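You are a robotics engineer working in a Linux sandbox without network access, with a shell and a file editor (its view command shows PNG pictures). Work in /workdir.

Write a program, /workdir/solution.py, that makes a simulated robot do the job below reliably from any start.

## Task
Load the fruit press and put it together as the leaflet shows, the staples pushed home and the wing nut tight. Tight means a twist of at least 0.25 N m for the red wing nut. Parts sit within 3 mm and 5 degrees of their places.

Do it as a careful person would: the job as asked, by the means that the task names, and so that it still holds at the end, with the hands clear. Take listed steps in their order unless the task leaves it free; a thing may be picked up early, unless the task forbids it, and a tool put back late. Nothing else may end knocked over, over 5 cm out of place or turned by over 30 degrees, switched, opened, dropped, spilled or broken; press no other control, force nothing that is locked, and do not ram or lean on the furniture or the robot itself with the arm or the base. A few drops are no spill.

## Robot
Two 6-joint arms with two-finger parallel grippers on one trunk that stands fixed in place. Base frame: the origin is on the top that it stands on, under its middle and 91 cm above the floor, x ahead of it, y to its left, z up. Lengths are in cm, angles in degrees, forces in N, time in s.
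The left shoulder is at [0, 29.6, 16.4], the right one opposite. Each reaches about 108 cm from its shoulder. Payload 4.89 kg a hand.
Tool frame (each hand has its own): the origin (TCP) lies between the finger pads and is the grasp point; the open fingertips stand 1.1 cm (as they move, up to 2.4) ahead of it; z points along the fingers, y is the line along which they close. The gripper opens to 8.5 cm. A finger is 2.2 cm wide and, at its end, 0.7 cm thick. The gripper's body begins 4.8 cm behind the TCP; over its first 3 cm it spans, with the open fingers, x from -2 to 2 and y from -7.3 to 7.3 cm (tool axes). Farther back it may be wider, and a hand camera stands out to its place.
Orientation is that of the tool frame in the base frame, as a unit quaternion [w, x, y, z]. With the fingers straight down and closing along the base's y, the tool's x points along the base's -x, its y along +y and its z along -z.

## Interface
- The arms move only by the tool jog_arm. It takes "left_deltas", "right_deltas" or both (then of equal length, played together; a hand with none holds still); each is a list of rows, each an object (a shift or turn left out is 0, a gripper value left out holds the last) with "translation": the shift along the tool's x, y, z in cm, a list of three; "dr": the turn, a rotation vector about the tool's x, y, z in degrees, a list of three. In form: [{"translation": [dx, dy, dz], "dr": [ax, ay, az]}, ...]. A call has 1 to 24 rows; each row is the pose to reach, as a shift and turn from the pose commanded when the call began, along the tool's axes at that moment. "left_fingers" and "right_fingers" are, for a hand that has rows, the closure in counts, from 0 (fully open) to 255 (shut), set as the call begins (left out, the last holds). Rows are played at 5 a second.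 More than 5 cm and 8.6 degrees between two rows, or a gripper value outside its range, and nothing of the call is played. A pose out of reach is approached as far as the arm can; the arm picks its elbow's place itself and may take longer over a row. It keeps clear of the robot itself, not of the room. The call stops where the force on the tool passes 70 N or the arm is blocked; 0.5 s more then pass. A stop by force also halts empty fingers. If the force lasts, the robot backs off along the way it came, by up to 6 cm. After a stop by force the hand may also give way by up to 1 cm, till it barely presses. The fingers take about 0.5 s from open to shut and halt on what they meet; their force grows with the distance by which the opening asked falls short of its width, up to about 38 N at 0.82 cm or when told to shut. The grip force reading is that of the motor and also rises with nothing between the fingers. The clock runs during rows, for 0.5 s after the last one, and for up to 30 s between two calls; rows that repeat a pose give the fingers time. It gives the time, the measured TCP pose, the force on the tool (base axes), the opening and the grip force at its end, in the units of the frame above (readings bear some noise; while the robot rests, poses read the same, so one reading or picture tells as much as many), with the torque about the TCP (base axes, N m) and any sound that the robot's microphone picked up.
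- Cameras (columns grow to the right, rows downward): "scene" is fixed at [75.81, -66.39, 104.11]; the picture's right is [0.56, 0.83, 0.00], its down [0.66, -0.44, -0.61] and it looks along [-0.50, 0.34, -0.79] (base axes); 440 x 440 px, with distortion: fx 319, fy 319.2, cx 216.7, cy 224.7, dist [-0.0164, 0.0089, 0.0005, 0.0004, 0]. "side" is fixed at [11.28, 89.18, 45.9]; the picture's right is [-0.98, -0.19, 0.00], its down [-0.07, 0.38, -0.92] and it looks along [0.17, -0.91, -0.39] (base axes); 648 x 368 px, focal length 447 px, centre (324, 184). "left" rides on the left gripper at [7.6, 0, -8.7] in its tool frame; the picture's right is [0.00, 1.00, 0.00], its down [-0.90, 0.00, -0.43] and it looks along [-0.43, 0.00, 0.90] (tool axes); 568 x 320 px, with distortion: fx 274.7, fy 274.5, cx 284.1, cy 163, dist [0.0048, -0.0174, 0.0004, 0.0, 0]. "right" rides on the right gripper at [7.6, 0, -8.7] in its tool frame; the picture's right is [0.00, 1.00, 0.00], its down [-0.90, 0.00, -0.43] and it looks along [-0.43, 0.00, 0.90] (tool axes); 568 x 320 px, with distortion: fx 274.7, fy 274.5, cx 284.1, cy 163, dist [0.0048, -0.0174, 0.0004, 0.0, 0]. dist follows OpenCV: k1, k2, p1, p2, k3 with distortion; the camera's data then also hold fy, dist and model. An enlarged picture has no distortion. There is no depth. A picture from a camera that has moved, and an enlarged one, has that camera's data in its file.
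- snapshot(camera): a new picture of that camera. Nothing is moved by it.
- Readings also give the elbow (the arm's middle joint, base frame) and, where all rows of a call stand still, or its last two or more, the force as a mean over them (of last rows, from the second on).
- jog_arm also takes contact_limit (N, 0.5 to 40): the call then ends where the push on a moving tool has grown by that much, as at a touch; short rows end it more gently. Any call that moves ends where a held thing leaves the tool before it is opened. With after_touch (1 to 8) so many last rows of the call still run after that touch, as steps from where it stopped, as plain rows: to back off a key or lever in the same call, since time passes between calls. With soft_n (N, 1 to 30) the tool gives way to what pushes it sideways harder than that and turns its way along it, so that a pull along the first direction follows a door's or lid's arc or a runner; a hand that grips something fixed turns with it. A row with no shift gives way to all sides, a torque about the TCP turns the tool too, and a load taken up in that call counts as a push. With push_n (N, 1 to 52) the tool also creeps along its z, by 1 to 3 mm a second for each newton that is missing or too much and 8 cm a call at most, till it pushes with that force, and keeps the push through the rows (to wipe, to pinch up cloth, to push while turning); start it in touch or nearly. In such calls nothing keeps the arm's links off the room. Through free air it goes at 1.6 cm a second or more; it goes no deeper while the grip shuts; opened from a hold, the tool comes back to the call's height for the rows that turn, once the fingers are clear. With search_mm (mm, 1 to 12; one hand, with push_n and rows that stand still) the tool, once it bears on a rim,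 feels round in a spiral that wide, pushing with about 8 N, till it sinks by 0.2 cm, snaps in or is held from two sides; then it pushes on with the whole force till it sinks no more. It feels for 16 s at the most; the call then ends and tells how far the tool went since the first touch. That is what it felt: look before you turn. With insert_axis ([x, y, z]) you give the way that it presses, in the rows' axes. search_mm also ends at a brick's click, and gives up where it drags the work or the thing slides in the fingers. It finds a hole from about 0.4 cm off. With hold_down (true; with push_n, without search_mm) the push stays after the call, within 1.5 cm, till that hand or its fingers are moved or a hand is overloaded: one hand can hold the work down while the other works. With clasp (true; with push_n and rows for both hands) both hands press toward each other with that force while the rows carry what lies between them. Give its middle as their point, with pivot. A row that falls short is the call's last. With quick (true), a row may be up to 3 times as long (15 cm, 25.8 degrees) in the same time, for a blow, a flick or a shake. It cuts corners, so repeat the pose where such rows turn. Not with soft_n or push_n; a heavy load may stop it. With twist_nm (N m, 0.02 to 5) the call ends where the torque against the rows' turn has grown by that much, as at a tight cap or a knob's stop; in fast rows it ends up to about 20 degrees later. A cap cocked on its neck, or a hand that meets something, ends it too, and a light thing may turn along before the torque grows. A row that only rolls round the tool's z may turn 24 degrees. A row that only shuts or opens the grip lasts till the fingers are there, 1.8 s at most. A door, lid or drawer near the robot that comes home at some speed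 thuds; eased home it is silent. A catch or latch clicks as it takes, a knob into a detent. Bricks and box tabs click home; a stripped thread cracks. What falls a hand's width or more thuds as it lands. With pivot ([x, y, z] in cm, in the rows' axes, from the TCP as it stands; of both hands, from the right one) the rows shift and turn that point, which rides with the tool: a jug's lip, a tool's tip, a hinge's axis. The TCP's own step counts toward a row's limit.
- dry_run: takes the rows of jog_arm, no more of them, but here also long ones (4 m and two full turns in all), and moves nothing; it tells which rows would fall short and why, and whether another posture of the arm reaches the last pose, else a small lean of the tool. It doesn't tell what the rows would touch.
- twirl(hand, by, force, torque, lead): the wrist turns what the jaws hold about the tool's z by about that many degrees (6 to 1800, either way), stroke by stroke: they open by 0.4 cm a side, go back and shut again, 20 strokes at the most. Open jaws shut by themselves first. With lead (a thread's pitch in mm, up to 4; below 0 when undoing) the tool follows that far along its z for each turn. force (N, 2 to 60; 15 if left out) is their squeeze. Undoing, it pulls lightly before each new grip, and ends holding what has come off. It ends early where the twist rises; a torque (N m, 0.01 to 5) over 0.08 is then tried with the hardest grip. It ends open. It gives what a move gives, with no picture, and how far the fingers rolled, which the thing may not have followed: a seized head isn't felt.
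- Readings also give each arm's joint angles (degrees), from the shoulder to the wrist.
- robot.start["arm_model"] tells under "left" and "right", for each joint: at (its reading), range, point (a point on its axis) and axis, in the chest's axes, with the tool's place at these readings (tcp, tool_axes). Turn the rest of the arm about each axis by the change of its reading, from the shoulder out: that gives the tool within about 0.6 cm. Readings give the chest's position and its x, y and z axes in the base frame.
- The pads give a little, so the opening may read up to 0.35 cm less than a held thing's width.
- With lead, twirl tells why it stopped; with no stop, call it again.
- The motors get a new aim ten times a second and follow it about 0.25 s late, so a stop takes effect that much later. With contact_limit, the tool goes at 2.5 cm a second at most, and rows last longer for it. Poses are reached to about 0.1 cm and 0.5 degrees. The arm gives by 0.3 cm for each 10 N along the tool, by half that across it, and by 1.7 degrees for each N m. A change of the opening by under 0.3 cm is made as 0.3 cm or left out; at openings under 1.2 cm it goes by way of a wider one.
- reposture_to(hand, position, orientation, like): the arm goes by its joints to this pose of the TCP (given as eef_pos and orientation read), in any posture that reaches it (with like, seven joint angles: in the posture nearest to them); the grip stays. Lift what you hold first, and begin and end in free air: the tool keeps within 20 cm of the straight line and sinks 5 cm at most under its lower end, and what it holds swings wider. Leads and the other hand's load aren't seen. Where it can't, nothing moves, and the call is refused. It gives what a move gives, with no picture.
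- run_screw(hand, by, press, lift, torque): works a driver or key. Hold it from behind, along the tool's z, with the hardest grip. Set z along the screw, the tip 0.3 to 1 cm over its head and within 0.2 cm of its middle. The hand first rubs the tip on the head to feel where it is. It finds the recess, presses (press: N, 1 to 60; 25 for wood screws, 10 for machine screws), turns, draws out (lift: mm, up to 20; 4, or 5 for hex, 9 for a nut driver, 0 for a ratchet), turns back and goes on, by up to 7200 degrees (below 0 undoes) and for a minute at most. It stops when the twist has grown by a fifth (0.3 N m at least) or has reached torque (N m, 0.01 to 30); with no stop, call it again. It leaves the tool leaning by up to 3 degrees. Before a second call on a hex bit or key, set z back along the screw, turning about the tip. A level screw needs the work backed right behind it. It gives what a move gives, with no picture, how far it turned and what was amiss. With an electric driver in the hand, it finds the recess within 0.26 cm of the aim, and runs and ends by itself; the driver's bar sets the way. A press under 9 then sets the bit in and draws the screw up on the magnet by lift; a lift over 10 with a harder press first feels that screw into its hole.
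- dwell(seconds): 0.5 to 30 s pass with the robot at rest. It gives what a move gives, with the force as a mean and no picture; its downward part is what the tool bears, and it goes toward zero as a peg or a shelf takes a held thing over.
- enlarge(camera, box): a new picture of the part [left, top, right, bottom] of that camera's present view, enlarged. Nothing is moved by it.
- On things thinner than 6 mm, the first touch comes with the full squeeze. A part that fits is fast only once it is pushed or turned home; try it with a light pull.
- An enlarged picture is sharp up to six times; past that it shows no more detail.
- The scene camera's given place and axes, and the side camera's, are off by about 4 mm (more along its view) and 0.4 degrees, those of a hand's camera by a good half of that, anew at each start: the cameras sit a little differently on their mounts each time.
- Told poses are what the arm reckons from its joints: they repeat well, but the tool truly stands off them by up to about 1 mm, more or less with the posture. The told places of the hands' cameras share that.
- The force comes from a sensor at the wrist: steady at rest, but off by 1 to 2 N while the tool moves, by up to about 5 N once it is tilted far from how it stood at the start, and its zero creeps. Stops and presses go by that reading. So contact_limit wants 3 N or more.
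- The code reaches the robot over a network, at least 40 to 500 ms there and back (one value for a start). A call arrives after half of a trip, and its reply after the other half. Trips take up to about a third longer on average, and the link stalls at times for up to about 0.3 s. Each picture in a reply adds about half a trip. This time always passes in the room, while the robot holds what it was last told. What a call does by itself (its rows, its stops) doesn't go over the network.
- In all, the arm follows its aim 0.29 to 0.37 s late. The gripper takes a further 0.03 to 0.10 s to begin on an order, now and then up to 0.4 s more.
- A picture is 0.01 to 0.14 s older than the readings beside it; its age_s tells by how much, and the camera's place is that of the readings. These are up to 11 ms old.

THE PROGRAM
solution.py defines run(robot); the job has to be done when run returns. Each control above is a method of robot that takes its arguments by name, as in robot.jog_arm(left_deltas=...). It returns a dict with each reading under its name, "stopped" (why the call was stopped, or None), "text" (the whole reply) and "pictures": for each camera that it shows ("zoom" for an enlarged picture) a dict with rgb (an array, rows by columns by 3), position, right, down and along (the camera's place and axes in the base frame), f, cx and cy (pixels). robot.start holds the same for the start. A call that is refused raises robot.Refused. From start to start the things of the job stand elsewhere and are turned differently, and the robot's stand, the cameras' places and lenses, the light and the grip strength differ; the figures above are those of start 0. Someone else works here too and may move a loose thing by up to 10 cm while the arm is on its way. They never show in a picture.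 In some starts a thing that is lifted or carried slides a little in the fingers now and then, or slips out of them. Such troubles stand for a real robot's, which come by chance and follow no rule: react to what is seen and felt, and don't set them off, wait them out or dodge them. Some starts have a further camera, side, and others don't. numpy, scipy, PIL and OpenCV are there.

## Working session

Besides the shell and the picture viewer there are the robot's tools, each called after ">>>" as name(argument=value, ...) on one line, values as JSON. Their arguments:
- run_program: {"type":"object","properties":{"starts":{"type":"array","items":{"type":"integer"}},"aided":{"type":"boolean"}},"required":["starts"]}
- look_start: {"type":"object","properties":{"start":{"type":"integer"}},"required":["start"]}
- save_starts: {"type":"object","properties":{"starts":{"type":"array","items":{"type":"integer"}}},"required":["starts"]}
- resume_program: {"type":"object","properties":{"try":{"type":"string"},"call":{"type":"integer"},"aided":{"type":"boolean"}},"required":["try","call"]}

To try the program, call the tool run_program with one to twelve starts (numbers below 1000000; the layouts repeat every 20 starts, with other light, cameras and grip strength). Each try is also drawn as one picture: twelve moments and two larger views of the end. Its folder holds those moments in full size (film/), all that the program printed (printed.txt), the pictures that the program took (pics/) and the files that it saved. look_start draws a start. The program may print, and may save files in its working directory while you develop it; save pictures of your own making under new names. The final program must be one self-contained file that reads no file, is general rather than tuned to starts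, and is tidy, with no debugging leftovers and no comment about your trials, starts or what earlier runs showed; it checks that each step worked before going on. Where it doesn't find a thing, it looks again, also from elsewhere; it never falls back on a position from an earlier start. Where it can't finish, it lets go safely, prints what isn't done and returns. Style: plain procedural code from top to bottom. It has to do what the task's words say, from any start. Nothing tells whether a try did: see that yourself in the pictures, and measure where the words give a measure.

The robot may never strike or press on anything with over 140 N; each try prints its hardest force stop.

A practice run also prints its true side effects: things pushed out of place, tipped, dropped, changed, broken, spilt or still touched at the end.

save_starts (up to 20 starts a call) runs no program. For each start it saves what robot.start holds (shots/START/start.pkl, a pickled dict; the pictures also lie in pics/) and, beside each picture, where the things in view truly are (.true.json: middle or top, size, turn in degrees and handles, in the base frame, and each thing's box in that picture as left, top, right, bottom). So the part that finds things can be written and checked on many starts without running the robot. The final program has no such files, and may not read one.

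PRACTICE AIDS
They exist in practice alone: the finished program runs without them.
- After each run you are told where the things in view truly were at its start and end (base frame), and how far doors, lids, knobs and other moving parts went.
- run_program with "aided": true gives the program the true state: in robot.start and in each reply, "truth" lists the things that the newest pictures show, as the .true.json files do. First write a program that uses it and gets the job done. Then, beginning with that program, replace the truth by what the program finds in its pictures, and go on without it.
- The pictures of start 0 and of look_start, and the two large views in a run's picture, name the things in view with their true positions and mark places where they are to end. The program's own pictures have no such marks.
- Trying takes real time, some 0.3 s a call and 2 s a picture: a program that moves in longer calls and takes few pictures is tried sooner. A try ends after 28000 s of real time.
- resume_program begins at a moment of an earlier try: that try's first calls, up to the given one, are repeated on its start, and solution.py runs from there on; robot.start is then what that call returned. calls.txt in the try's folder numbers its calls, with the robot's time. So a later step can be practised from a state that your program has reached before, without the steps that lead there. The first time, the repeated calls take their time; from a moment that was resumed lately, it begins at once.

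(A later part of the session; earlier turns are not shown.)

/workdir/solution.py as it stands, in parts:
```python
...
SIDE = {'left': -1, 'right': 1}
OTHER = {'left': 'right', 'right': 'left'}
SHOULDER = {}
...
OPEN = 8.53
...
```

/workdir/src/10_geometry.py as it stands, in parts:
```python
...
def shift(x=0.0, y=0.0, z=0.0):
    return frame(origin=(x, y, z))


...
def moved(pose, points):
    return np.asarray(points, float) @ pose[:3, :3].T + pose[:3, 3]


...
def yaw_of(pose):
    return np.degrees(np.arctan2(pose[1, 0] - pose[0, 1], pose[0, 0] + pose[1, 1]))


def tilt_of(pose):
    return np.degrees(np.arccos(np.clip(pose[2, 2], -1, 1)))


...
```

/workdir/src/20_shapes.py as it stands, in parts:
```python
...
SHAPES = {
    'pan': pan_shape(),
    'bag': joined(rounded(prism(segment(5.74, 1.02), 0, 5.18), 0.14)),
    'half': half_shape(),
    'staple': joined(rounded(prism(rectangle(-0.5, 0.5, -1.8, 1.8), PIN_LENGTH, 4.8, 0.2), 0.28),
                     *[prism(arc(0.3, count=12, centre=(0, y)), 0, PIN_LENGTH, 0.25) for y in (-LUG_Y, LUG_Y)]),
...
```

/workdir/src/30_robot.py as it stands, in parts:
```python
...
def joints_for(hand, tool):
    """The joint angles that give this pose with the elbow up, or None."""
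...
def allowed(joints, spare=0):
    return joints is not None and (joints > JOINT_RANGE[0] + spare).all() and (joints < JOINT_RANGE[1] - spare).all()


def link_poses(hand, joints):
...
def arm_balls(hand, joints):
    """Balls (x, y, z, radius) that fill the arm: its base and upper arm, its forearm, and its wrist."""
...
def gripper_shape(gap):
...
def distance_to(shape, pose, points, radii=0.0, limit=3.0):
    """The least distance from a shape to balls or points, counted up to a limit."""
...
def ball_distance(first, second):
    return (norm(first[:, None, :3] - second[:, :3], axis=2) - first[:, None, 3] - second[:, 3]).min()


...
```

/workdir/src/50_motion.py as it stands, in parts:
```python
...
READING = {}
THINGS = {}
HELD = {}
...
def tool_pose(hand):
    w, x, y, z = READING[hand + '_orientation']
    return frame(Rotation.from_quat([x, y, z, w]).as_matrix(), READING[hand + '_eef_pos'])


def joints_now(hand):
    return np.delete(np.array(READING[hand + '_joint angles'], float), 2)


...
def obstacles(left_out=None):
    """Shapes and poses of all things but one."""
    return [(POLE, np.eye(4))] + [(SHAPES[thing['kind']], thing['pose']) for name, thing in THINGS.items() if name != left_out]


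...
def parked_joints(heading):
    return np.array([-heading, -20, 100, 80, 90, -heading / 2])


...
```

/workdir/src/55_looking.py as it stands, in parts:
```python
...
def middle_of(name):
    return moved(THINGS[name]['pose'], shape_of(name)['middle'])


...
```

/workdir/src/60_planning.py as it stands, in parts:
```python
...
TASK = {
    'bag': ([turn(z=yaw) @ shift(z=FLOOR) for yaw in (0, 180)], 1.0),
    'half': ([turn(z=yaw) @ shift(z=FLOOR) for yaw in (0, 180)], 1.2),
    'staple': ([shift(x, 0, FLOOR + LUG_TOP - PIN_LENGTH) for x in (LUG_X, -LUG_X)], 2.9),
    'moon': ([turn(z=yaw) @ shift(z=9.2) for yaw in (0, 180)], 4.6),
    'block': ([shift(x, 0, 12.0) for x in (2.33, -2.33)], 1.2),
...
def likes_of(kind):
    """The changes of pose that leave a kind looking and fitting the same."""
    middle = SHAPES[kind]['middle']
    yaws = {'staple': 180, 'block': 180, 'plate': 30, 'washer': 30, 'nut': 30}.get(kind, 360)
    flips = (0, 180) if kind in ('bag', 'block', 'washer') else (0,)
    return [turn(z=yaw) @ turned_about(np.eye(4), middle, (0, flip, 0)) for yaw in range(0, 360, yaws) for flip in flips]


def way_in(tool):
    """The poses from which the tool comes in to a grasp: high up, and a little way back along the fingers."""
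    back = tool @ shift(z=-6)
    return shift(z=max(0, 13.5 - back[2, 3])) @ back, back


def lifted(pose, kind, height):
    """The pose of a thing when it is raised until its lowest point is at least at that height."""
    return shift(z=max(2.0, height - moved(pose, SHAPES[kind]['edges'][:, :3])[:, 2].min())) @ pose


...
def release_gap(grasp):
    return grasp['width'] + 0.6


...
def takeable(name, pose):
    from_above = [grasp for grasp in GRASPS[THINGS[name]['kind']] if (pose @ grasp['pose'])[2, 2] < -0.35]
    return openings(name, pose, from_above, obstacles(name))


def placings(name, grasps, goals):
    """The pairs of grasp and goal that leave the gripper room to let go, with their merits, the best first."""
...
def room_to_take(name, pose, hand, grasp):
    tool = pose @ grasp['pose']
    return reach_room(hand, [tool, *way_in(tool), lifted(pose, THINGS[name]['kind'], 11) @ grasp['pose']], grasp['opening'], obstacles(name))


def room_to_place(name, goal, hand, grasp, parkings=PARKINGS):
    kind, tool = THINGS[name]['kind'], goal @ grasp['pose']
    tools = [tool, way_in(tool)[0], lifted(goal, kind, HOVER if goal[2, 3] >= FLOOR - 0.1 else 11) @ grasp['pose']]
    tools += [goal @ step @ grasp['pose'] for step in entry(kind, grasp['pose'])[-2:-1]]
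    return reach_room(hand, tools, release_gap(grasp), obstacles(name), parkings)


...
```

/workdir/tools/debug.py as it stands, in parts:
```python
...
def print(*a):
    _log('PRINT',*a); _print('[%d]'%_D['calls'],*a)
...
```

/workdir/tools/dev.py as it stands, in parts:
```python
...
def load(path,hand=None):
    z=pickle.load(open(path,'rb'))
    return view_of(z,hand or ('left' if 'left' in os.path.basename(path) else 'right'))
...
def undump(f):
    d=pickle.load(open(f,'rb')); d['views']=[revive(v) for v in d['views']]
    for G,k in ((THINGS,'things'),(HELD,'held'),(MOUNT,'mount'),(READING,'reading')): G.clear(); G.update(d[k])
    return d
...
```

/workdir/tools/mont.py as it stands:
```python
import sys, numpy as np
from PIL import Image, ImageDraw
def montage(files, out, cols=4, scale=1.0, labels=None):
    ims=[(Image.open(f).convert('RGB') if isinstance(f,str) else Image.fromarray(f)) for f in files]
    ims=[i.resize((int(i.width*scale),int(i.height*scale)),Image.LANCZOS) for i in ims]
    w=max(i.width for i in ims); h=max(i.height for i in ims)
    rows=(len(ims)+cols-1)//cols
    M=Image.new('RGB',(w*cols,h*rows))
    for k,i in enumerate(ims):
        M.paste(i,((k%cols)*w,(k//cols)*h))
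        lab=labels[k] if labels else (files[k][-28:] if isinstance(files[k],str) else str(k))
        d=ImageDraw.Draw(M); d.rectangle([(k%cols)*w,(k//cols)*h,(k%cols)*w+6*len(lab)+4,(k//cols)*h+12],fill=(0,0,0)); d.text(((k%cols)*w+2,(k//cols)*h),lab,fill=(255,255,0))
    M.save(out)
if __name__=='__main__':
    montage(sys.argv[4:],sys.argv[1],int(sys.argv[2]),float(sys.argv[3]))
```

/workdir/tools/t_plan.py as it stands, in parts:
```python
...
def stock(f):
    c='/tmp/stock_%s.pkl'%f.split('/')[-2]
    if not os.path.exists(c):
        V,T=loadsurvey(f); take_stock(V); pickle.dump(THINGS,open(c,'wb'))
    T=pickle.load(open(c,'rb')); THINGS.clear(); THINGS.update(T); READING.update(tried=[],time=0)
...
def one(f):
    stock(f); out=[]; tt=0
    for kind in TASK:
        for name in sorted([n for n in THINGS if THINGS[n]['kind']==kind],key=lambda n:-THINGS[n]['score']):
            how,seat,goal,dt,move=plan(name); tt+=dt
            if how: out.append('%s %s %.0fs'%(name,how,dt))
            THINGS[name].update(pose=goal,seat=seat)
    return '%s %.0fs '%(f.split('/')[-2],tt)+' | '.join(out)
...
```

```bash
cd /workdir; cat > tools/t_why.py <<'E'
"""t_why.py RUN name: why a part has no plan"""
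exec(open('/workdir/tools/t_plan.py').read().split("def one(f):\n    stock")[0])
import collections
run,target=sys.argv[1],sys.argv[2]
sys.argv=sys.argv[:1]
stock('/workdir/runs/%s/x'%run)
pan=THINGS['pan']['pose']; K=THINGS[target]['kind']
for kind in TASK:
    names=sorted([n for n in THINGS if THINGS[n]['kind']==kind],key=lambda n:-THINGS[n]['score'])
    if kind==K: break
    for i,n in enumerate(names): THINGS[n].update(pose=pan@TASK[kind][0][i],seat=i)
print(target,middle_of(target),yaw_of(THINGS[target]['pose']),tilt_of(THINGS[target]['pose']),'pan',pan[:3,3],[(n,middle_of(n)) for n in names])
def terms(hand,tool,gap,parking=60):
    j=joints_for(hand,tool)
    if not allowed(j): return 'joints %s'%(None if j is None else j.round())
    inner,middle,outer=arm_balls(hand,j); oj=parked_joints(parking); oth=np.vstack(arm_balls(OTHER[hand],oj)); g=gripper_shape(gap); bs=np.vstack([middle,outer])
    T={'elbow':(158.3-j[2])/2,'wrist':ball_distance(outer,inner),'gr-own':distance_to(g,tool,inner[:,:3],inner[:,3]+KEPT_CLEAR),'gr-fore':distance_to(g,tool,middle[:,:3],middle[:,3]),
       'other':min(ball_distance(np.vstack([middle,outer,inner[-10:]]),oth)-KEPT_CLEAR,distance_to(g,tool,oth[:,:3],oth[:,3]+KEPT_CLEAR)),'table':(bs[:,2]-bs[:,3]).min(),'things':min(distance_to(s,p,bs[:,:3],bs[:,3]) for s,p in obstacles(target))}
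    k=min(T,key=T.get); return '%s %.1f'%(k,T[k])
pose=THINGS[target]['pose']; grasps=takeable(target,pose)
for seat in range(len(TASK[K][0])):
  goals=[pan@TASK[K][0][seat]@l for l in likes_of(K)]
  P=placings(target,grasps,goals); print('seat',seat,len(grasps),'grasps',len(P),'placings')
  for hand in SIDE:
    R=[]
    for m,g,goal in P:
        a=room_to_take(target,pose,hand,g); b=room_to_place(target,goal,hand,g); R.append((min(a[1],b[1])+0.01*max(a[1],b[1]),a,b,g,goal))
    for r,a,b,g,goal in sorted(R,key=lambda x:-x[0])[:3]:
        tool=pose@g['pose']
        print(hand,g['number'],'take %s %.1f place %s %.1f'%(*a,*b),'z',tool[:3,2],[terms(hand,t,g['opening'],a[0] or 60) for t in (tool,*way_in(tool),lifted(pose,K,11)@g['pose'])],'|',terms(hand,goal@g['pose'],release_gap(g),b[0] or 60))
E
(python3 tools/t_why.py 013_start49 "moon 2"; python3 tools/t_why.py 013_start46 "staple 2"; python3 tools/t_why.py 013_start45 "moon 2") > /tmp/o1 2>&1 & (python3 tools/t_why.py 011_start20 "moon 1"; python3 tools/t_why.py 012_start58 "moon 1") > /tmp/o2 2>&1; wait; cat /tmp/o1 /tmp/o2 | sed -E 's/ +/ /g' | cut -c1-260
```

```text
moon 2 [ 21.68 -38.98 2.27] -13.195955136445244 22.120558804761895 pan [38.8 6.69 -0. ] [('moon 1', array([ 27.54, -13.99, 2.59])), ('moon 2', array([ 21.68, -38.98, 2.27]))]
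seat 0 202 grasps 28 placings
left 73 take 160 -6.5 place 60 3.0 z [ 0.49 0.23 -0.84] ['other -6.4', 'other -6.4', 'other -6.5', 'other -3.5'] | gr-own 3.0
left 71 take 160 -8.1 place 60 3.0 z [ 0.56 0.2 -0.8 ] ['other -8.1', 'other -7.8', 'other -7.9', 'other -4.6'] | gr-own 3.0
left 70 take 160 -8.1 place 60 3.0 z [ 0.56 0.2 -0.8 ] ['other -8.1', 'other -7.2', 'other -7.9', 'other -6.2'] | gr-own 3.0
right 109 take 60 -1.1 place 60 3.0 z [-0.56 0.43 -0.71] ['gr-own 0.8', 'gr-own 2.2', 'gr-own 2.8', 'gr-own -1.1'] | gr-own 3.0
right 108 take 60 -1.1 place 60 3.0 z [-0.56 0.43 -0.71] ['gr-own -0.0', 'gr-own 2.2', 'gr-own 2.8', 'gr-own -1.1'] | gr-own 3.0
right 129 take 60 -1.2 place 60 3.0 z [-0.48 0.43 -0.76] ['gr-own 0.7', 'gr-own 1.5', 'gr-own 2.1', 'gr-own -1.2'] | gr-own 3.0
seat 1 202 grasps 28 placings
left 73 take 160 -6.5 place 60 2.4 z [ 0.49 0.23 -0.84] ['other -6.4', 'other -6.4', 'other -6.5', 'other -3.5'] | gr-own 3.0
left 70 take 160 -8.1 place 60 3.0 z [ 0.56 0.2 -0.8 ] ['other -8.1', 'other -7.2', 'other -7.9', 'other -6.2'] | gr-own 3.0
left 71 take 160 -8.1 place 60 1.9 z [ 0.56 0.2 -0.8 ] ['other -8.1', 'other -7.8', 'other -7.9', 'other -4.6'] | gr-own 3.0
right 109 take 60 -1.1 place 60 3.0 z [-0.56 0.43 -0.71] ['gr-own 0.8', 'gr-own 2.2', 'gr-own 2.8', 'gr-own -1.1'] | gr-own 3.0
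right 108 take 60 -1.1 place 60 1.6 z [-0.56 0.43 -0.71] ['gr-own -0.0', 'gr-own 2.2', 'gr-own 2.8', 'gr-own -1.1'] | gr-fore 2.8
right 129 take 60 -1.2 place 60 3.0 z [-0.48 0.43 -0.76] ['gr-own 0.7', 'gr-own 1.5', 'gr-own 2.1', 'gr-own -1.2'] | gr-own 3.0
staple 2 [19.73 43.98 4.15] 92.47303132698147 5.938123986699713 pan [31.17 3.41 0. ] [('staple 1', array([19.93, 38.98, 4.18])), ('staple 2', array([19.73, 43.98, 4.15]))]
seat 0 28 grasps 52 placings
left 15 take 60 -0.3 place 60 3.0 z [-0.49 -0.04 -0.87] ['gr-own -0.3', 'gr-own 1.7', 'gr-own 1.8', 'gr-own -0.3'] | gr-own 3.0
left 15 take 60 -0.3 place 60 3.0 z [-0.49 -0.04 -0.87] ['gr-own -0.3', 'gr-own 1.7', 'gr-own 1.8', 'gr-own -0.3'] | gr-own 3.0
left 17 take 60 -0.4 place 60 3.0 z [-0.63 -0.05 -0.77] ['gr-own 0.5', 'gr-own 3.0', 'gr-own 3.0', 'gr-own -0.4'] | gr-own 3.0
right 9 take 20 -1.2 place 60 3.0 z [ 0.1 -0.02 -0.99] ['other -1.2', 'other -1.2', 'other -1.2', 'other -0.4'] | gr-own 3.0
right 9 take 20 -1.2 place 60 3.0 z [ 0.1 -0.02 -0.99] ['other -1.2', 'other -1.2', 'other -1.2', 'other -0.4'] | gr-own 3.0
right 19 take 160 -2.0 place 60 3.0 z [ 0.04 0.69 -0.72] ['other -2.0', 'other -1.0', 'other -0.6', 'other -0.6'] | gr-own 3.0
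seat 1 28 grasps 52 placings
left 15 take 60 -0.3 place 60 3.0 z [-0.49 -0.04 -0.87] ['gr-own -0.3', 'gr-own 1.7', 'gr-own 1.8', 'gr-own -0.3'] | gr-own 3.0
left 15 take 60 -0.3 place 60 3.0 z [-0.49 -0.04 -0.87] ['gr-own -0.3', 'gr-own 1.7', 'gr-own 1.8', 'gr-own -0.3'] | gr-own 3.0
left 17 take 60 -0.4 place 60 3.0 z [-0.63 -0.05 -0.77] ['gr-own 0.5', 'gr-own 3.0', 'gr-own 3.0', 'gr-own -0.4'] | gr-own 3.0
right 9 take 20 -1.2 place 60 3.0 z [ 0.1 -0.02 -0.99] ['other -1.2', 'other -1.2', 'other -1.2', 'other -0.4'] | gr-own 3.0
right 9 take 20 -1.2 place 60 3.0 z [ 0.1 -0.02 -0.99] ['other -1.2', 'other -1.2', 'other -1.2', 'other -0.4'] | gr-own 3.0
right 18 take 160 -2.0 place 60 1.7 z [ 0.04 0.69 -0.72] ['other -2.0', 'other -1.0', 'other -0.6', 'other -0.6'] | other 2.0
moon 2 [ 19.82 -41.2 2.08] -5.941953049826817 13.997673786978307 pan [37.5 4.03 -0. ] [('moon 1', array([ 31.64, -15.82, 2.61])), ('moon 2', array([ 19.82, -41.2 , 2.08]))]
seat 0 204 grasps 28 placings
left 73 take 160 -7.4 place 60 3.0 z [ 0.44 0.17 -0.88] ['other -6.8', 'other -6.6', 'other -7.4', 'other -4.1'] | gr-own 3.0
left 71 take 160 -8.0 place 60 3.0 z [ 0.51 0.16 -0.84] ['other -7.8', 'other -8.0', 'other -7.9', 'other -4.5'] | gr-own 3.0
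left 70 take 160 -8.7 place 60 3.0 z [ 0.51 0.16 -0.84] ['other -8.7', 'other -6.6', 'other -7.5', 'other -8.4'] | gr-own 3.0
right 108 take 60 -0.6 place 60 3.0 z [-0.62 0.25 -0.74] ['gr-own -0.3', 'gr-own 1.9', 'gr-own 3.0', 'gr-own -0.6'] | gr-own 3.0
right 109 take 60 -0.6 place 60 3.0 z [-0.62 0.25 -0.74] ['gr-own 1.1', 'gr-own 1.9', 'gr-own 3.0', 'gr-own -0.6'] | gr-own 3.0
right 86 take 60 -0.8 place 60 3.0 z [-0.62 0.25 -0.74] ['gr-own -0.7', 'gr-own 1.5', 'gr-own 3.0', 'gr-own -0.8'] | gr-own 3.0
seat 1 204 grasps 28 placings
left 73 take 160 -7.4 place 60 3.0 z [ 0.44 0.17 -0.88] ['other -6.8', 'other -6.6', 'other -7.4', 'other -4.1'] | gr-own 3.0
left 71 take 160 -8.0 place 60 2.7 z [ 0.51 0.16 -0.84] ['other -7.8', 'other -8.0', 'other -7.9', 'other -4.5'] | gr-own 3.0
left 70 take 160 -8.7 place 60 3.0 z [ 0.51 0.16 -0.84] ['other -8.7', 'other -6.6', 'other -7.5', 'other -8.4'] | gr-own 3.0
right 109 take 60 -0.6 place 60 3.0 z [-0.62 0.25 -0.74] ['gr-own 1.1', 'gr-own 1.9', 'gr-own 3.0', 'gr-own -0.6'] | gr-own 3.0
right 108 take 60 -0.6 place 60 1.2 z [-0.62 0.25 -0.74] ['gr-own -0.3', 'gr-own 1.9', 'gr-own 3.0', 'gr-own -0.6'] | gr-fore 2.2
right 87 take 60 -0.8 place 60 3.0 z [-0.62 0.25 -0.74] ['gr-own 0.9', 'gr-own 1.5', 'gr-own 3.0', 'gr-own -0.8'] | gr-own 3.0
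moon 1 [ 17.92 -33.19 2.17] -45.91348741706302 8.051508277398067 pan [38.62 -0.81 -0. ] [('moon 1', array([ 17.92, -33.19, 2.17])), ('moon 2', array([17.02, -9.63, 1.44]))]
seat 0 204 grasps 28 placings
left 88 take 110 -1.3 place 60 3.0 z [ 0.55 -0.46 -0.69] ['other -1.3', 'other 0.2', 'other -0.1', 'other -0.0'] | gr-own 3.0
left 89 take 160 -1.3 place 60 3.0 z [ 0.55 -0.46 -0.69] ['other -1.3', 'other 0.2', 'other -0.1', 'other 0.1'] | gr-own 3.0
left 91 take 160 -1.3 place 60 3.0 z [ 0.51 -0.41 -0.75] ['other -1.3', 'other -0.2', 'other -0.4', 'other -0.0'] | gr-own 3.0
right 127 take 60 -7.3 place 60 3.0 z [-0.22 0.36 -0.91] ['gr-own -7.3', 'gr-own -5.0', 'gr-own -4.0', 'gr-own -7.0'] | gr-own 3.0
right 125 take 60 -7.8 place 60 3.0 z [-0.16 0.3 -0.94] ['gr-own -7.8', 'gr-own -6.3', 'gr-own -5.4', 'gr-own -7.1'] | gr-own 3.0
right 124 take 60 -7.8 place 60 3.0 z [-0.16 0.3 -0.94] ['gr-own -7.8', 'gr-own -6.3', 'gr-own -5.4', 'gr-own -7.1'] | gr-own 3.0
seat 1 204 grasps 28 placings
left 88 take 110 -1.3 place 60 3.0 z [ 0.55 -0.46 -0.69] ['other -1.3', 'other 0.2', 'other -0.1', 'other -0.0'] | gr-own 3.0
left 89 take 160 -1.3 place 60 1.9 z [ 0.55 -0.46 -0.69] ['other -1.3', 'other 0.2', 'other -0.1', 'other 0.1'] | gr-fore 2.7
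left 90 take 110 -1.3 place 60 3.0 z [ 0.51 -0.41 -0.75] ['other -1.3', 'other -0.2', 'other -0.4', 'other -0.4'] | gr-own 3.0
right 127 take 60 -7.3 place 60 3.0 z [-0.22 0.36 -0.91] ['gr-own -7.3', 'gr-own -5.0', 'gr-own -4.0', 'gr-own -7.0'] | gr-own 3.0
right 125 take 60 -7.8 place 60 3.0 z [-0.16 0.3 -0.94] ['gr-own -7.8', 'gr-own -6.3', 'gr-own -5.4', 'gr-own -7.1'] | gr-own 3.0
right 124 take 60 -7.8 place 60 2.7 z [-0.16 0.3 -0.94] ['gr-own -7.8', 'gr-own -6.3', 'gr-own -5.4', 'gr-own -7.1'] | gr-own 3.0
moon 1 [ 21.95 -45.33 2.03] 116.74848257415121 9.648117725905056 pan [36.55 2.19 -0. ] [('moon 1', array([ 21.95, -45.33, 2.03])), ('moon 2', array([ 19.41, -20.65, 2.58]))]
seat 0 204 grasps 28 placings
left 87 take 160 -2.5 place 60 3.0 z [ 0.3 -0.44 -0.85] ['other -2.0', 'other -2.5', 'other -2.5', 'other -1.9'] | gr-own 3.0
left 109 take 160 -2.6 place 60 3.0 z [ 0.3 -0.44 -0.85] ['other -2.1', 'other -2.6', 'other -2.6', 'other -2.0'] | gr-own 3.0
left 107 take 160 -2.6 place 60 3.0 z [ 0.27 -0.37 -0.89] ['other -2.2', 'other -2.6', 'other -2.6', 'other -2.1'] | gr-own 3.0
right 69 take 60 -1.0 place 60 1.8 z [-0.25 0.64 -0.72] ['gr-own -0.8', 'gr-own 3.0', 'gr-own 3.0', 'gr-own -1.0'] | gr-fore 2.8
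right 89 take 60 -1.1 place 60 1.4 z [-0.28 0.69 -0.66] ['gr-own 0.5', 'gr-own 2.6', 'gr-own 3.0', 'gr-own -1.1'] | gr-fore 2.3
right 111 take 60 -1.4 place 60 1.4 z [-0.28 0.69 -0.66] ['gr-own 0.2', 'gr-own 2.2', 'gr-own 3.0', 'gr-own -1.4'] | gr-fore 2.3
seat 1 204 grasps 28 placings
left 87 take 160 -2.5 place 60 3.0 z [ 0.3 -0.44 -0.85] ['other -2.0', 'other -2.5', 'other -2.5', 'other -1.9'] | gr-own 3.0
left 109 take 160 -2.6 place 60 3.0 z [ 0.3 -0.44 -0.85] ['other -2.1', 'other -2.6', 'other -2.6', 'other -2.0'] | gr-own 3.0
left 107 take 160 -2.6 place 60 3.0 z [ 0.27 -0.37 -0.89] ['other -2.2', 'other -2.6', 'other -2.6', 'other -2.1'] | gr-own 3.0
right 69 take 60 -1.0 place 60 3.0 z [-0.25 0.64 -0.72] ['gr-own -0.8', 'gr-own 3.0', 'gr-own 3.0', 'gr-own -1.0'] | gr-own 3.0
right 89 take 60 -1.1 place 60 3.0 z [-0.28 0.69 -0.66] ['gr-own 0.5', 'gr-own 2.6', 'gr-own 3.0', 'gr-own -1.1'] | gr-own 3.0
right 111 take 60 -1.4 place 60 3.0 z [-0.28 0.69 -0.66] ['gr-own 0.2', 'gr-own 2.2', 'gr-own 3.0', 'gr-own -1.4'] | gr-own 3.0
```

```bash
cd /workdir; cat > /tmp/b.py <<'E'
exec(open('/workdir/tools/dev.py').read())
import re,collections
out,S=pickle.load(open('runs/014_start46/dry.pkl','rb')); SHOULDER.update(S)
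def caps(hand,j):
    s=SIDE[hand]; col,up,fo,wr,tool=link_poses(hand,j)
    return [(moved(col,(0,0,-10)),moved(col,(0,0,2)),6),(moved(up,(0,s*3.8,0)),moved(up,(0,s*15.8,0)),6),(moved(up,(0,s*13.8,0)),moved(up,(0,s*13.8,40)),5)],tool
def dist(P,c):
    a,b,r=c; t=np.clip((P-a)@(b-a)/norm(b-a)**2,0,1); return norm(P-a-t[:,None]*(b-a),axis=1)-r
G=gripper_shape(OPEN)['edges'][:,:3]; G=G[G[:,0]<6]
def near(hand,j,G=G):
    C,tool=caps(hand,j); D=np.array([dist(moved(tool,G),c) for c in C]); k,i=np.unravel_index(D.argmin(),D.shape); return D.min(),k,G[i]
R=[]
for hand,js,oj,r in out:
    t=r['text']; m=re.search(r'row (\d+): ([^;]*); short by ([\d.]+)',t)
    first=int(m.group(1))-1 if m else 24
    if m and first>=7 and 'body' in m.group(2) and js[first][2]<158:
        a,b=near(hand,js[first]),near(hand,js[first-1]); R.append((a,b,float(m.group(3))))
for a,b,s in sorted(R,key=lambda x:(x[0][1],-x[0][0])): print('bad %.1f ok %.1f short %.1f cap %d'%(a[0],b[0],s,a[1]),a[2].round(1))
ok=[near(hand,js[23]) for hand,js,oj,r in out if 'every' in r['text']]
print([('%.1f'%a[0],int(a[1]),a[2].round(1).tolist()) for a in sorted(ok,key=lambda a:a[0])[:14]])
E
python3 /tmp/b.py | sed -E 's/ +/ /g' | awk '{printf "%s%s", $0, (NR%2? "  |  ":"\n")}'
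```

```text
bad 36.9 ok 37.2 short 0.8 cap 0 [ 1.4 -7.3 -3.5]  |  bad 23.4 ok 24.0 short 0.4 cap 0 [ 1.4 -7.3 -3.5]
bad 3.9 ok 4.5 short 0.5 cap 0 [ 1.1 -4.6 1. ]  |  bad 3.4 ok 4.0 short 0.7 cap 0 [-0.8 -4.9 1. ]
bad 3.3 ok 3.7 short 0.4 cap 0 [ 0.3 -4.9 1. ]  |  bad 3.1 ok 3.8 short 0.7 cap 0 [1.1 5.1 0.8]
bad 2.3 ok 2.6 short 1.2 cap 0 [ 1.1 -5.1 0.8]  |  bad 2.1 ok 2.6 short 0.6 cap 0 [ 0.8 -4.9 1. ]
bad 2.0 ok 2.4 short 0.9 cap 0 [1.1 5.1 0.8]  |  bad 1.9 ok 2.6 short 0.9 cap 0 [0.8 4.9 1. ]
bad 1.9 ok 2.2 short 0.9 cap 0 [-1.1 5.1 0.8]  |  bad 1.8 ok 2.3 short 1.3 cap 0 [0.8 4.9 1. ]
bad 1.6 ok 2.0 short 0.6 cap 0 [-1.1 -4.6 1. ]  |  bad 1.4 ok 2.2 short 1.2 cap 0 [ 1.1 -4.6 1. ]
bad 1.0 ok 1.8 short 1.1 cap 0 [ 1.2 7.3 -3.3]  |  bad 7.7 ok 7.8 short 0.5 cap 1 [ 4. 0. -9.9]
bad 7.2 ok 7.6 short 0.7 cap 1 [ 3.6 1.5 -9.4]  |  bad 7.0 ok 7.5 short 1.0 cap 1 [ 3.5 -2. -9.9]
bad 6.8 ok 6.9 short 0.9 cap 1 [ 2. -5.4 -4.4]  |  bad 5.9 ok 6.1 short 0.4 cap 1 [ 1.4 -7.2 -7.2]
bad 4.1 ok 4.2 short 0.9 cap 1 [ 2. 4.2 -3.7]  |  bad 3.4 ok 3.6 short 0.3 cap 1 [ 2. 5.4 -4.1]
bad 3.2 ok 3.5 short 0.4 cap 1 [-1.2 7.3 -3.3]  |  bad 2.7 ok 3.0 short 0.4 cap 1 [ 1.4 -7.3 -3.5]
bad 2.7 ok 2.8 short 0.6 cap 1 [-1.4 7.3 -6.1]  |  bad 2.6 ok 2.8 short 0.5 cap 1 [ 1.1 -5.1 0.8]
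bad 2.4 ok 2.5 short 0.7 cap 1 [ 1.4 -7.1 -3.2]  |  bad 2.3 ok 3.1 short 0.7 cap 1 [1.1 4.6 1. ]
bad 2.3 ok 2.7 short 0.6 cap 1 [-1.2 -7.3 -3.3]  |  bad 2.3 ok 2.7 short 0.5 cap 1 [-1.1 4.6 1. ]
bad 2.3 ok 2.5 short 0.5 cap 1 [ 1.1 -5.4 0.2]  |  bad 2.3 ok 2.7 short 0.9 cap 1 [0.3 4.9 1. ]
bad 2.2 ok 2.4 short 0.6 cap 1 [0.8 4.9 1. ]  |  bad 2.1 ok 2.8 short 0.9 cap 1 [-1.1 -4.6 1. ]
bad 2.1 ok 2.2 short 0.5 cap 1 [-0.7 7.3 -3.3]  |  bad 2.1 ok 2.7 short 0.4 cap 1 [ 0.8 -4.9 1. ]
bad 2.1 ok 2.8 short 0.4 cap 1 [ 0.8 -4.9 1. ]  |  bad 2.1 ok 2.1 short 0.4 cap 1 [ 1.4 -7.3 -4. ]
bad 2.1 ok 2.4 short 1.0 cap 1 [-1.1 -4.6 1. ]  |  bad 2.0 ok 2.7 short 0.7 cap 1 [-1.1 4.6 1. ]
bad 2.0 ok 2.7 short 1.1 cap 1 [-1.1 5.1 0.8]  |  bad 2.0 ok 2.7 short 1.0 cap 1 [ 0.3 -4.9 1. ]
bad 1.9 ok 2.4 short 0.7 cap 1 [0.8 4.9 1. ]  |  bad 1.9 ok 2.7 short 1.0 cap 1 [ 0.8 -4.9 1. ]
bad 1.9 ok 2.1 short 0.6 cap 1 [0.8 4.2 1. ]  |  bad 1.9 ok 2.2 short 1.0 cap 1 [ 1.1 -4.6 1. ]
bad 1.9 ok 2.0 short 0.6 cap 1 [-1.1 5.1 0.8]  |  bad 1.8 ok 1.7 short 0.8 cap 1 [-1.1 -5.4 0.2]
bad 1.8 ok 2.5 short 0.5 cap 1 [ 0.8 -4.9 1. ]  |  bad 1.8 ok 2.4 short 0.6 cap 1 [1.1 4.6 1. ]
bad 1.8 ok 2.3 short 1.4 cap 1 [ 0.8 -4.9 1. ]  |  bad 1.8 ok 2.0 short 0.9 cap 1 [-5.7 1.4 -7.6]
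bad 1.7 ok 1.8 short 0.3 cap 1 [ 1.4 7.3 -6.1]  |  bad 1.5 ok 2.1 short 0.9 cap 1 [-0.8 -4.2 1. ]
bad 1.5 ok 1.5 short 0.3 cap 1 [-1.1 -5.4 0.2]  |  bad 1.4 ok 1.8 short 0.7 cap 1 [-5.7 -0.4 -7.6]
bad 1.4 ok 1.9 short 0.5 cap 1 [0.8 4.9 1. ]  |  bad 1.4 ok 2.0 short 1.2 cap 1 [-0.8 4.9 1. ]
bad 1.3 ok 1.7 short 0.9 cap 1 [-1.4 -7.3 -3.5]  |  bad 1.3 ok 1.7 short 0.5 cap 1 [ 0.8 -4.9 1. ]
bad 1.3 ok 2.1 short 1.6 cap 1 [ 0.8 -4.9 1. ]  |  bad 1.3 ok 1.9 short 0.5 cap 1 [ 1.2 7.3 -3.3]
bad 1.2 ok 1.9 short 1.0 cap 1 [-1.1 -4.6 1. ]  |  bad 1.2 ok 1.9 short 0.3 cap 1 [ 0.8 -4.9 1. ]
bad 1.1 ok 1.3 short 0.3 cap 1 [-0.8 -4.9 1. ]  |  bad 1.1 ok 1.5 short 1.3 cap 1 [-1.4 -7.3 -3.5]
bad 1.0 ok 1.2 short 0.4 cap 1 [-1.1 4.6 1. ]  |  bad 0.9 ok 1.2 short 0.6 cap 1 [ 1.4 7.3 -6.6]
bad 0.9 ok 1.2 short 0.4 cap 1 [ 1.4 7.3 -3.5]  |  bad 0.7 ok 0.8 short 0.4 cap 1 [1.1 4.6 1. ]
bad 0.4 ok 0.8 short 0.5 cap 1 [ 1.4 -7.3 -3.5]  |  bad 0.2 ok 0.9 short 1.5 cap 1 [ 1.4 -7.3 -3.5]
bad 39.5 ok 39.8 short 0.3 cap 2 [ 3.9 -0.5 -14.2]  |  bad 37.5 ok 38.1 short 1.9 cap 2 [ -5.7 -1.3 -11.6]
bad 18.9 ok 19.6 short 0.7 cap 2 [ 3.9 -0.5 -14.2]  |  bad 1.9 ok 2.4 short 0.6 cap 2 [ 0.8 -4.9 1. ]
bad 1.2 ok 1.7 short 0.8 cap 2 [-0.3 -4.9 1. ]  |  [('0.9', 1, [1.4, 7.1, -3.2]), ('1.2', 1, [1.4, 7.2, -7.2]), ('1.2', 2, [1.1, -5.1, 0.8]), ('1.5', 1, [1.4, -7.2, -8.7]), ('1.7', 1, [-5.7, 1.4, -7.6]), ('1.9', 1, [-1.4, 7.2, -8.2]), ('2.0', 1, [1.4, -7.3, -3.5]), ('2.2', 1, [1.1, -4.6, 1.0]), ('2.2', 1, [-1.1, -4.6, 1.0]), ('2.3', 2, [1.1, 5.1, 0.8]), ('2.4', 1, [-1.1, 5.4, 0.2]), ('2.6', 2, [-0.8, 4.2, 1.0]), ('2.7', 1, [1.1, -5.1, 0.8]), ('2.7', 1, [1.2, -7.3, -3.3])]
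```

```bash
cd /workdir; cat > /tmp/b.py <<'E'
exec(open('/workdir/tools/dev.py').read())
d=undump('runs/013_start45/f508_held.pkl'); hand='right'
j=joints_now(hand); print(j,tool_pose(hand)[:3,3],{k:v for k,v in READING.items() if 'right' in k and ('reach' in k or 'force' in k)})
inner=arm_balls(hand,j)[0]
for z in (0,-3,-6,-9):
    tool=shift(z=z)@tool_pose(hand); jj=joints_for(hand,tool); inner=arm_balls(hand,jj)[0]
    P=moved(tool@HELD[hand]['pose'],SHAPES['moon']['edges'][:,:3])
    D=norm(P[:,None]-inner[:,:3],axis=2)-inner[:,3]; a,b=np.unravel_index(D.argmin(),D.shape); print(z,'%.1f'%D.min(),b,P[a])
E
python3 /tmp/b.py; sed -n 503,510p runs/013_start45/calls.txt
```

```text
[-37.6 -21.2 135.4  72.7  99.9 147. ] [ 21.2  -42.09  15.47] {'right_contact_force': [-0.7, -0.5, -1.2], 'right_grip_force': 39.1, 'right_mean force': [-0.72, -1.17, -0.25], 'right hand out of reach, approached as far as the arm can': "row 13 (row 13: the arm would meet the robot's body; short by 1.0 cm and 4.0 degrees)"}
0 0.6 5 [ 14.96 -40.27  12.97]
-3 1.5 2 [ 13.5  -42.73   9.09]
-6 1.3 1 [ 13.5  -42.73   6.09]
-9 0.2 0 [ 13.52 -42.54   2.34]
503 1204.2 s jog_arm
504 1206.1 s jog_arm
505 1206.6 s enlarge
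506 1209.6 s jog_arm
507 1211.4 s jog_arm
508 1211.9 s enlarge
509 1214.8 s jog_arm
510 1215.2 s enlarge
```

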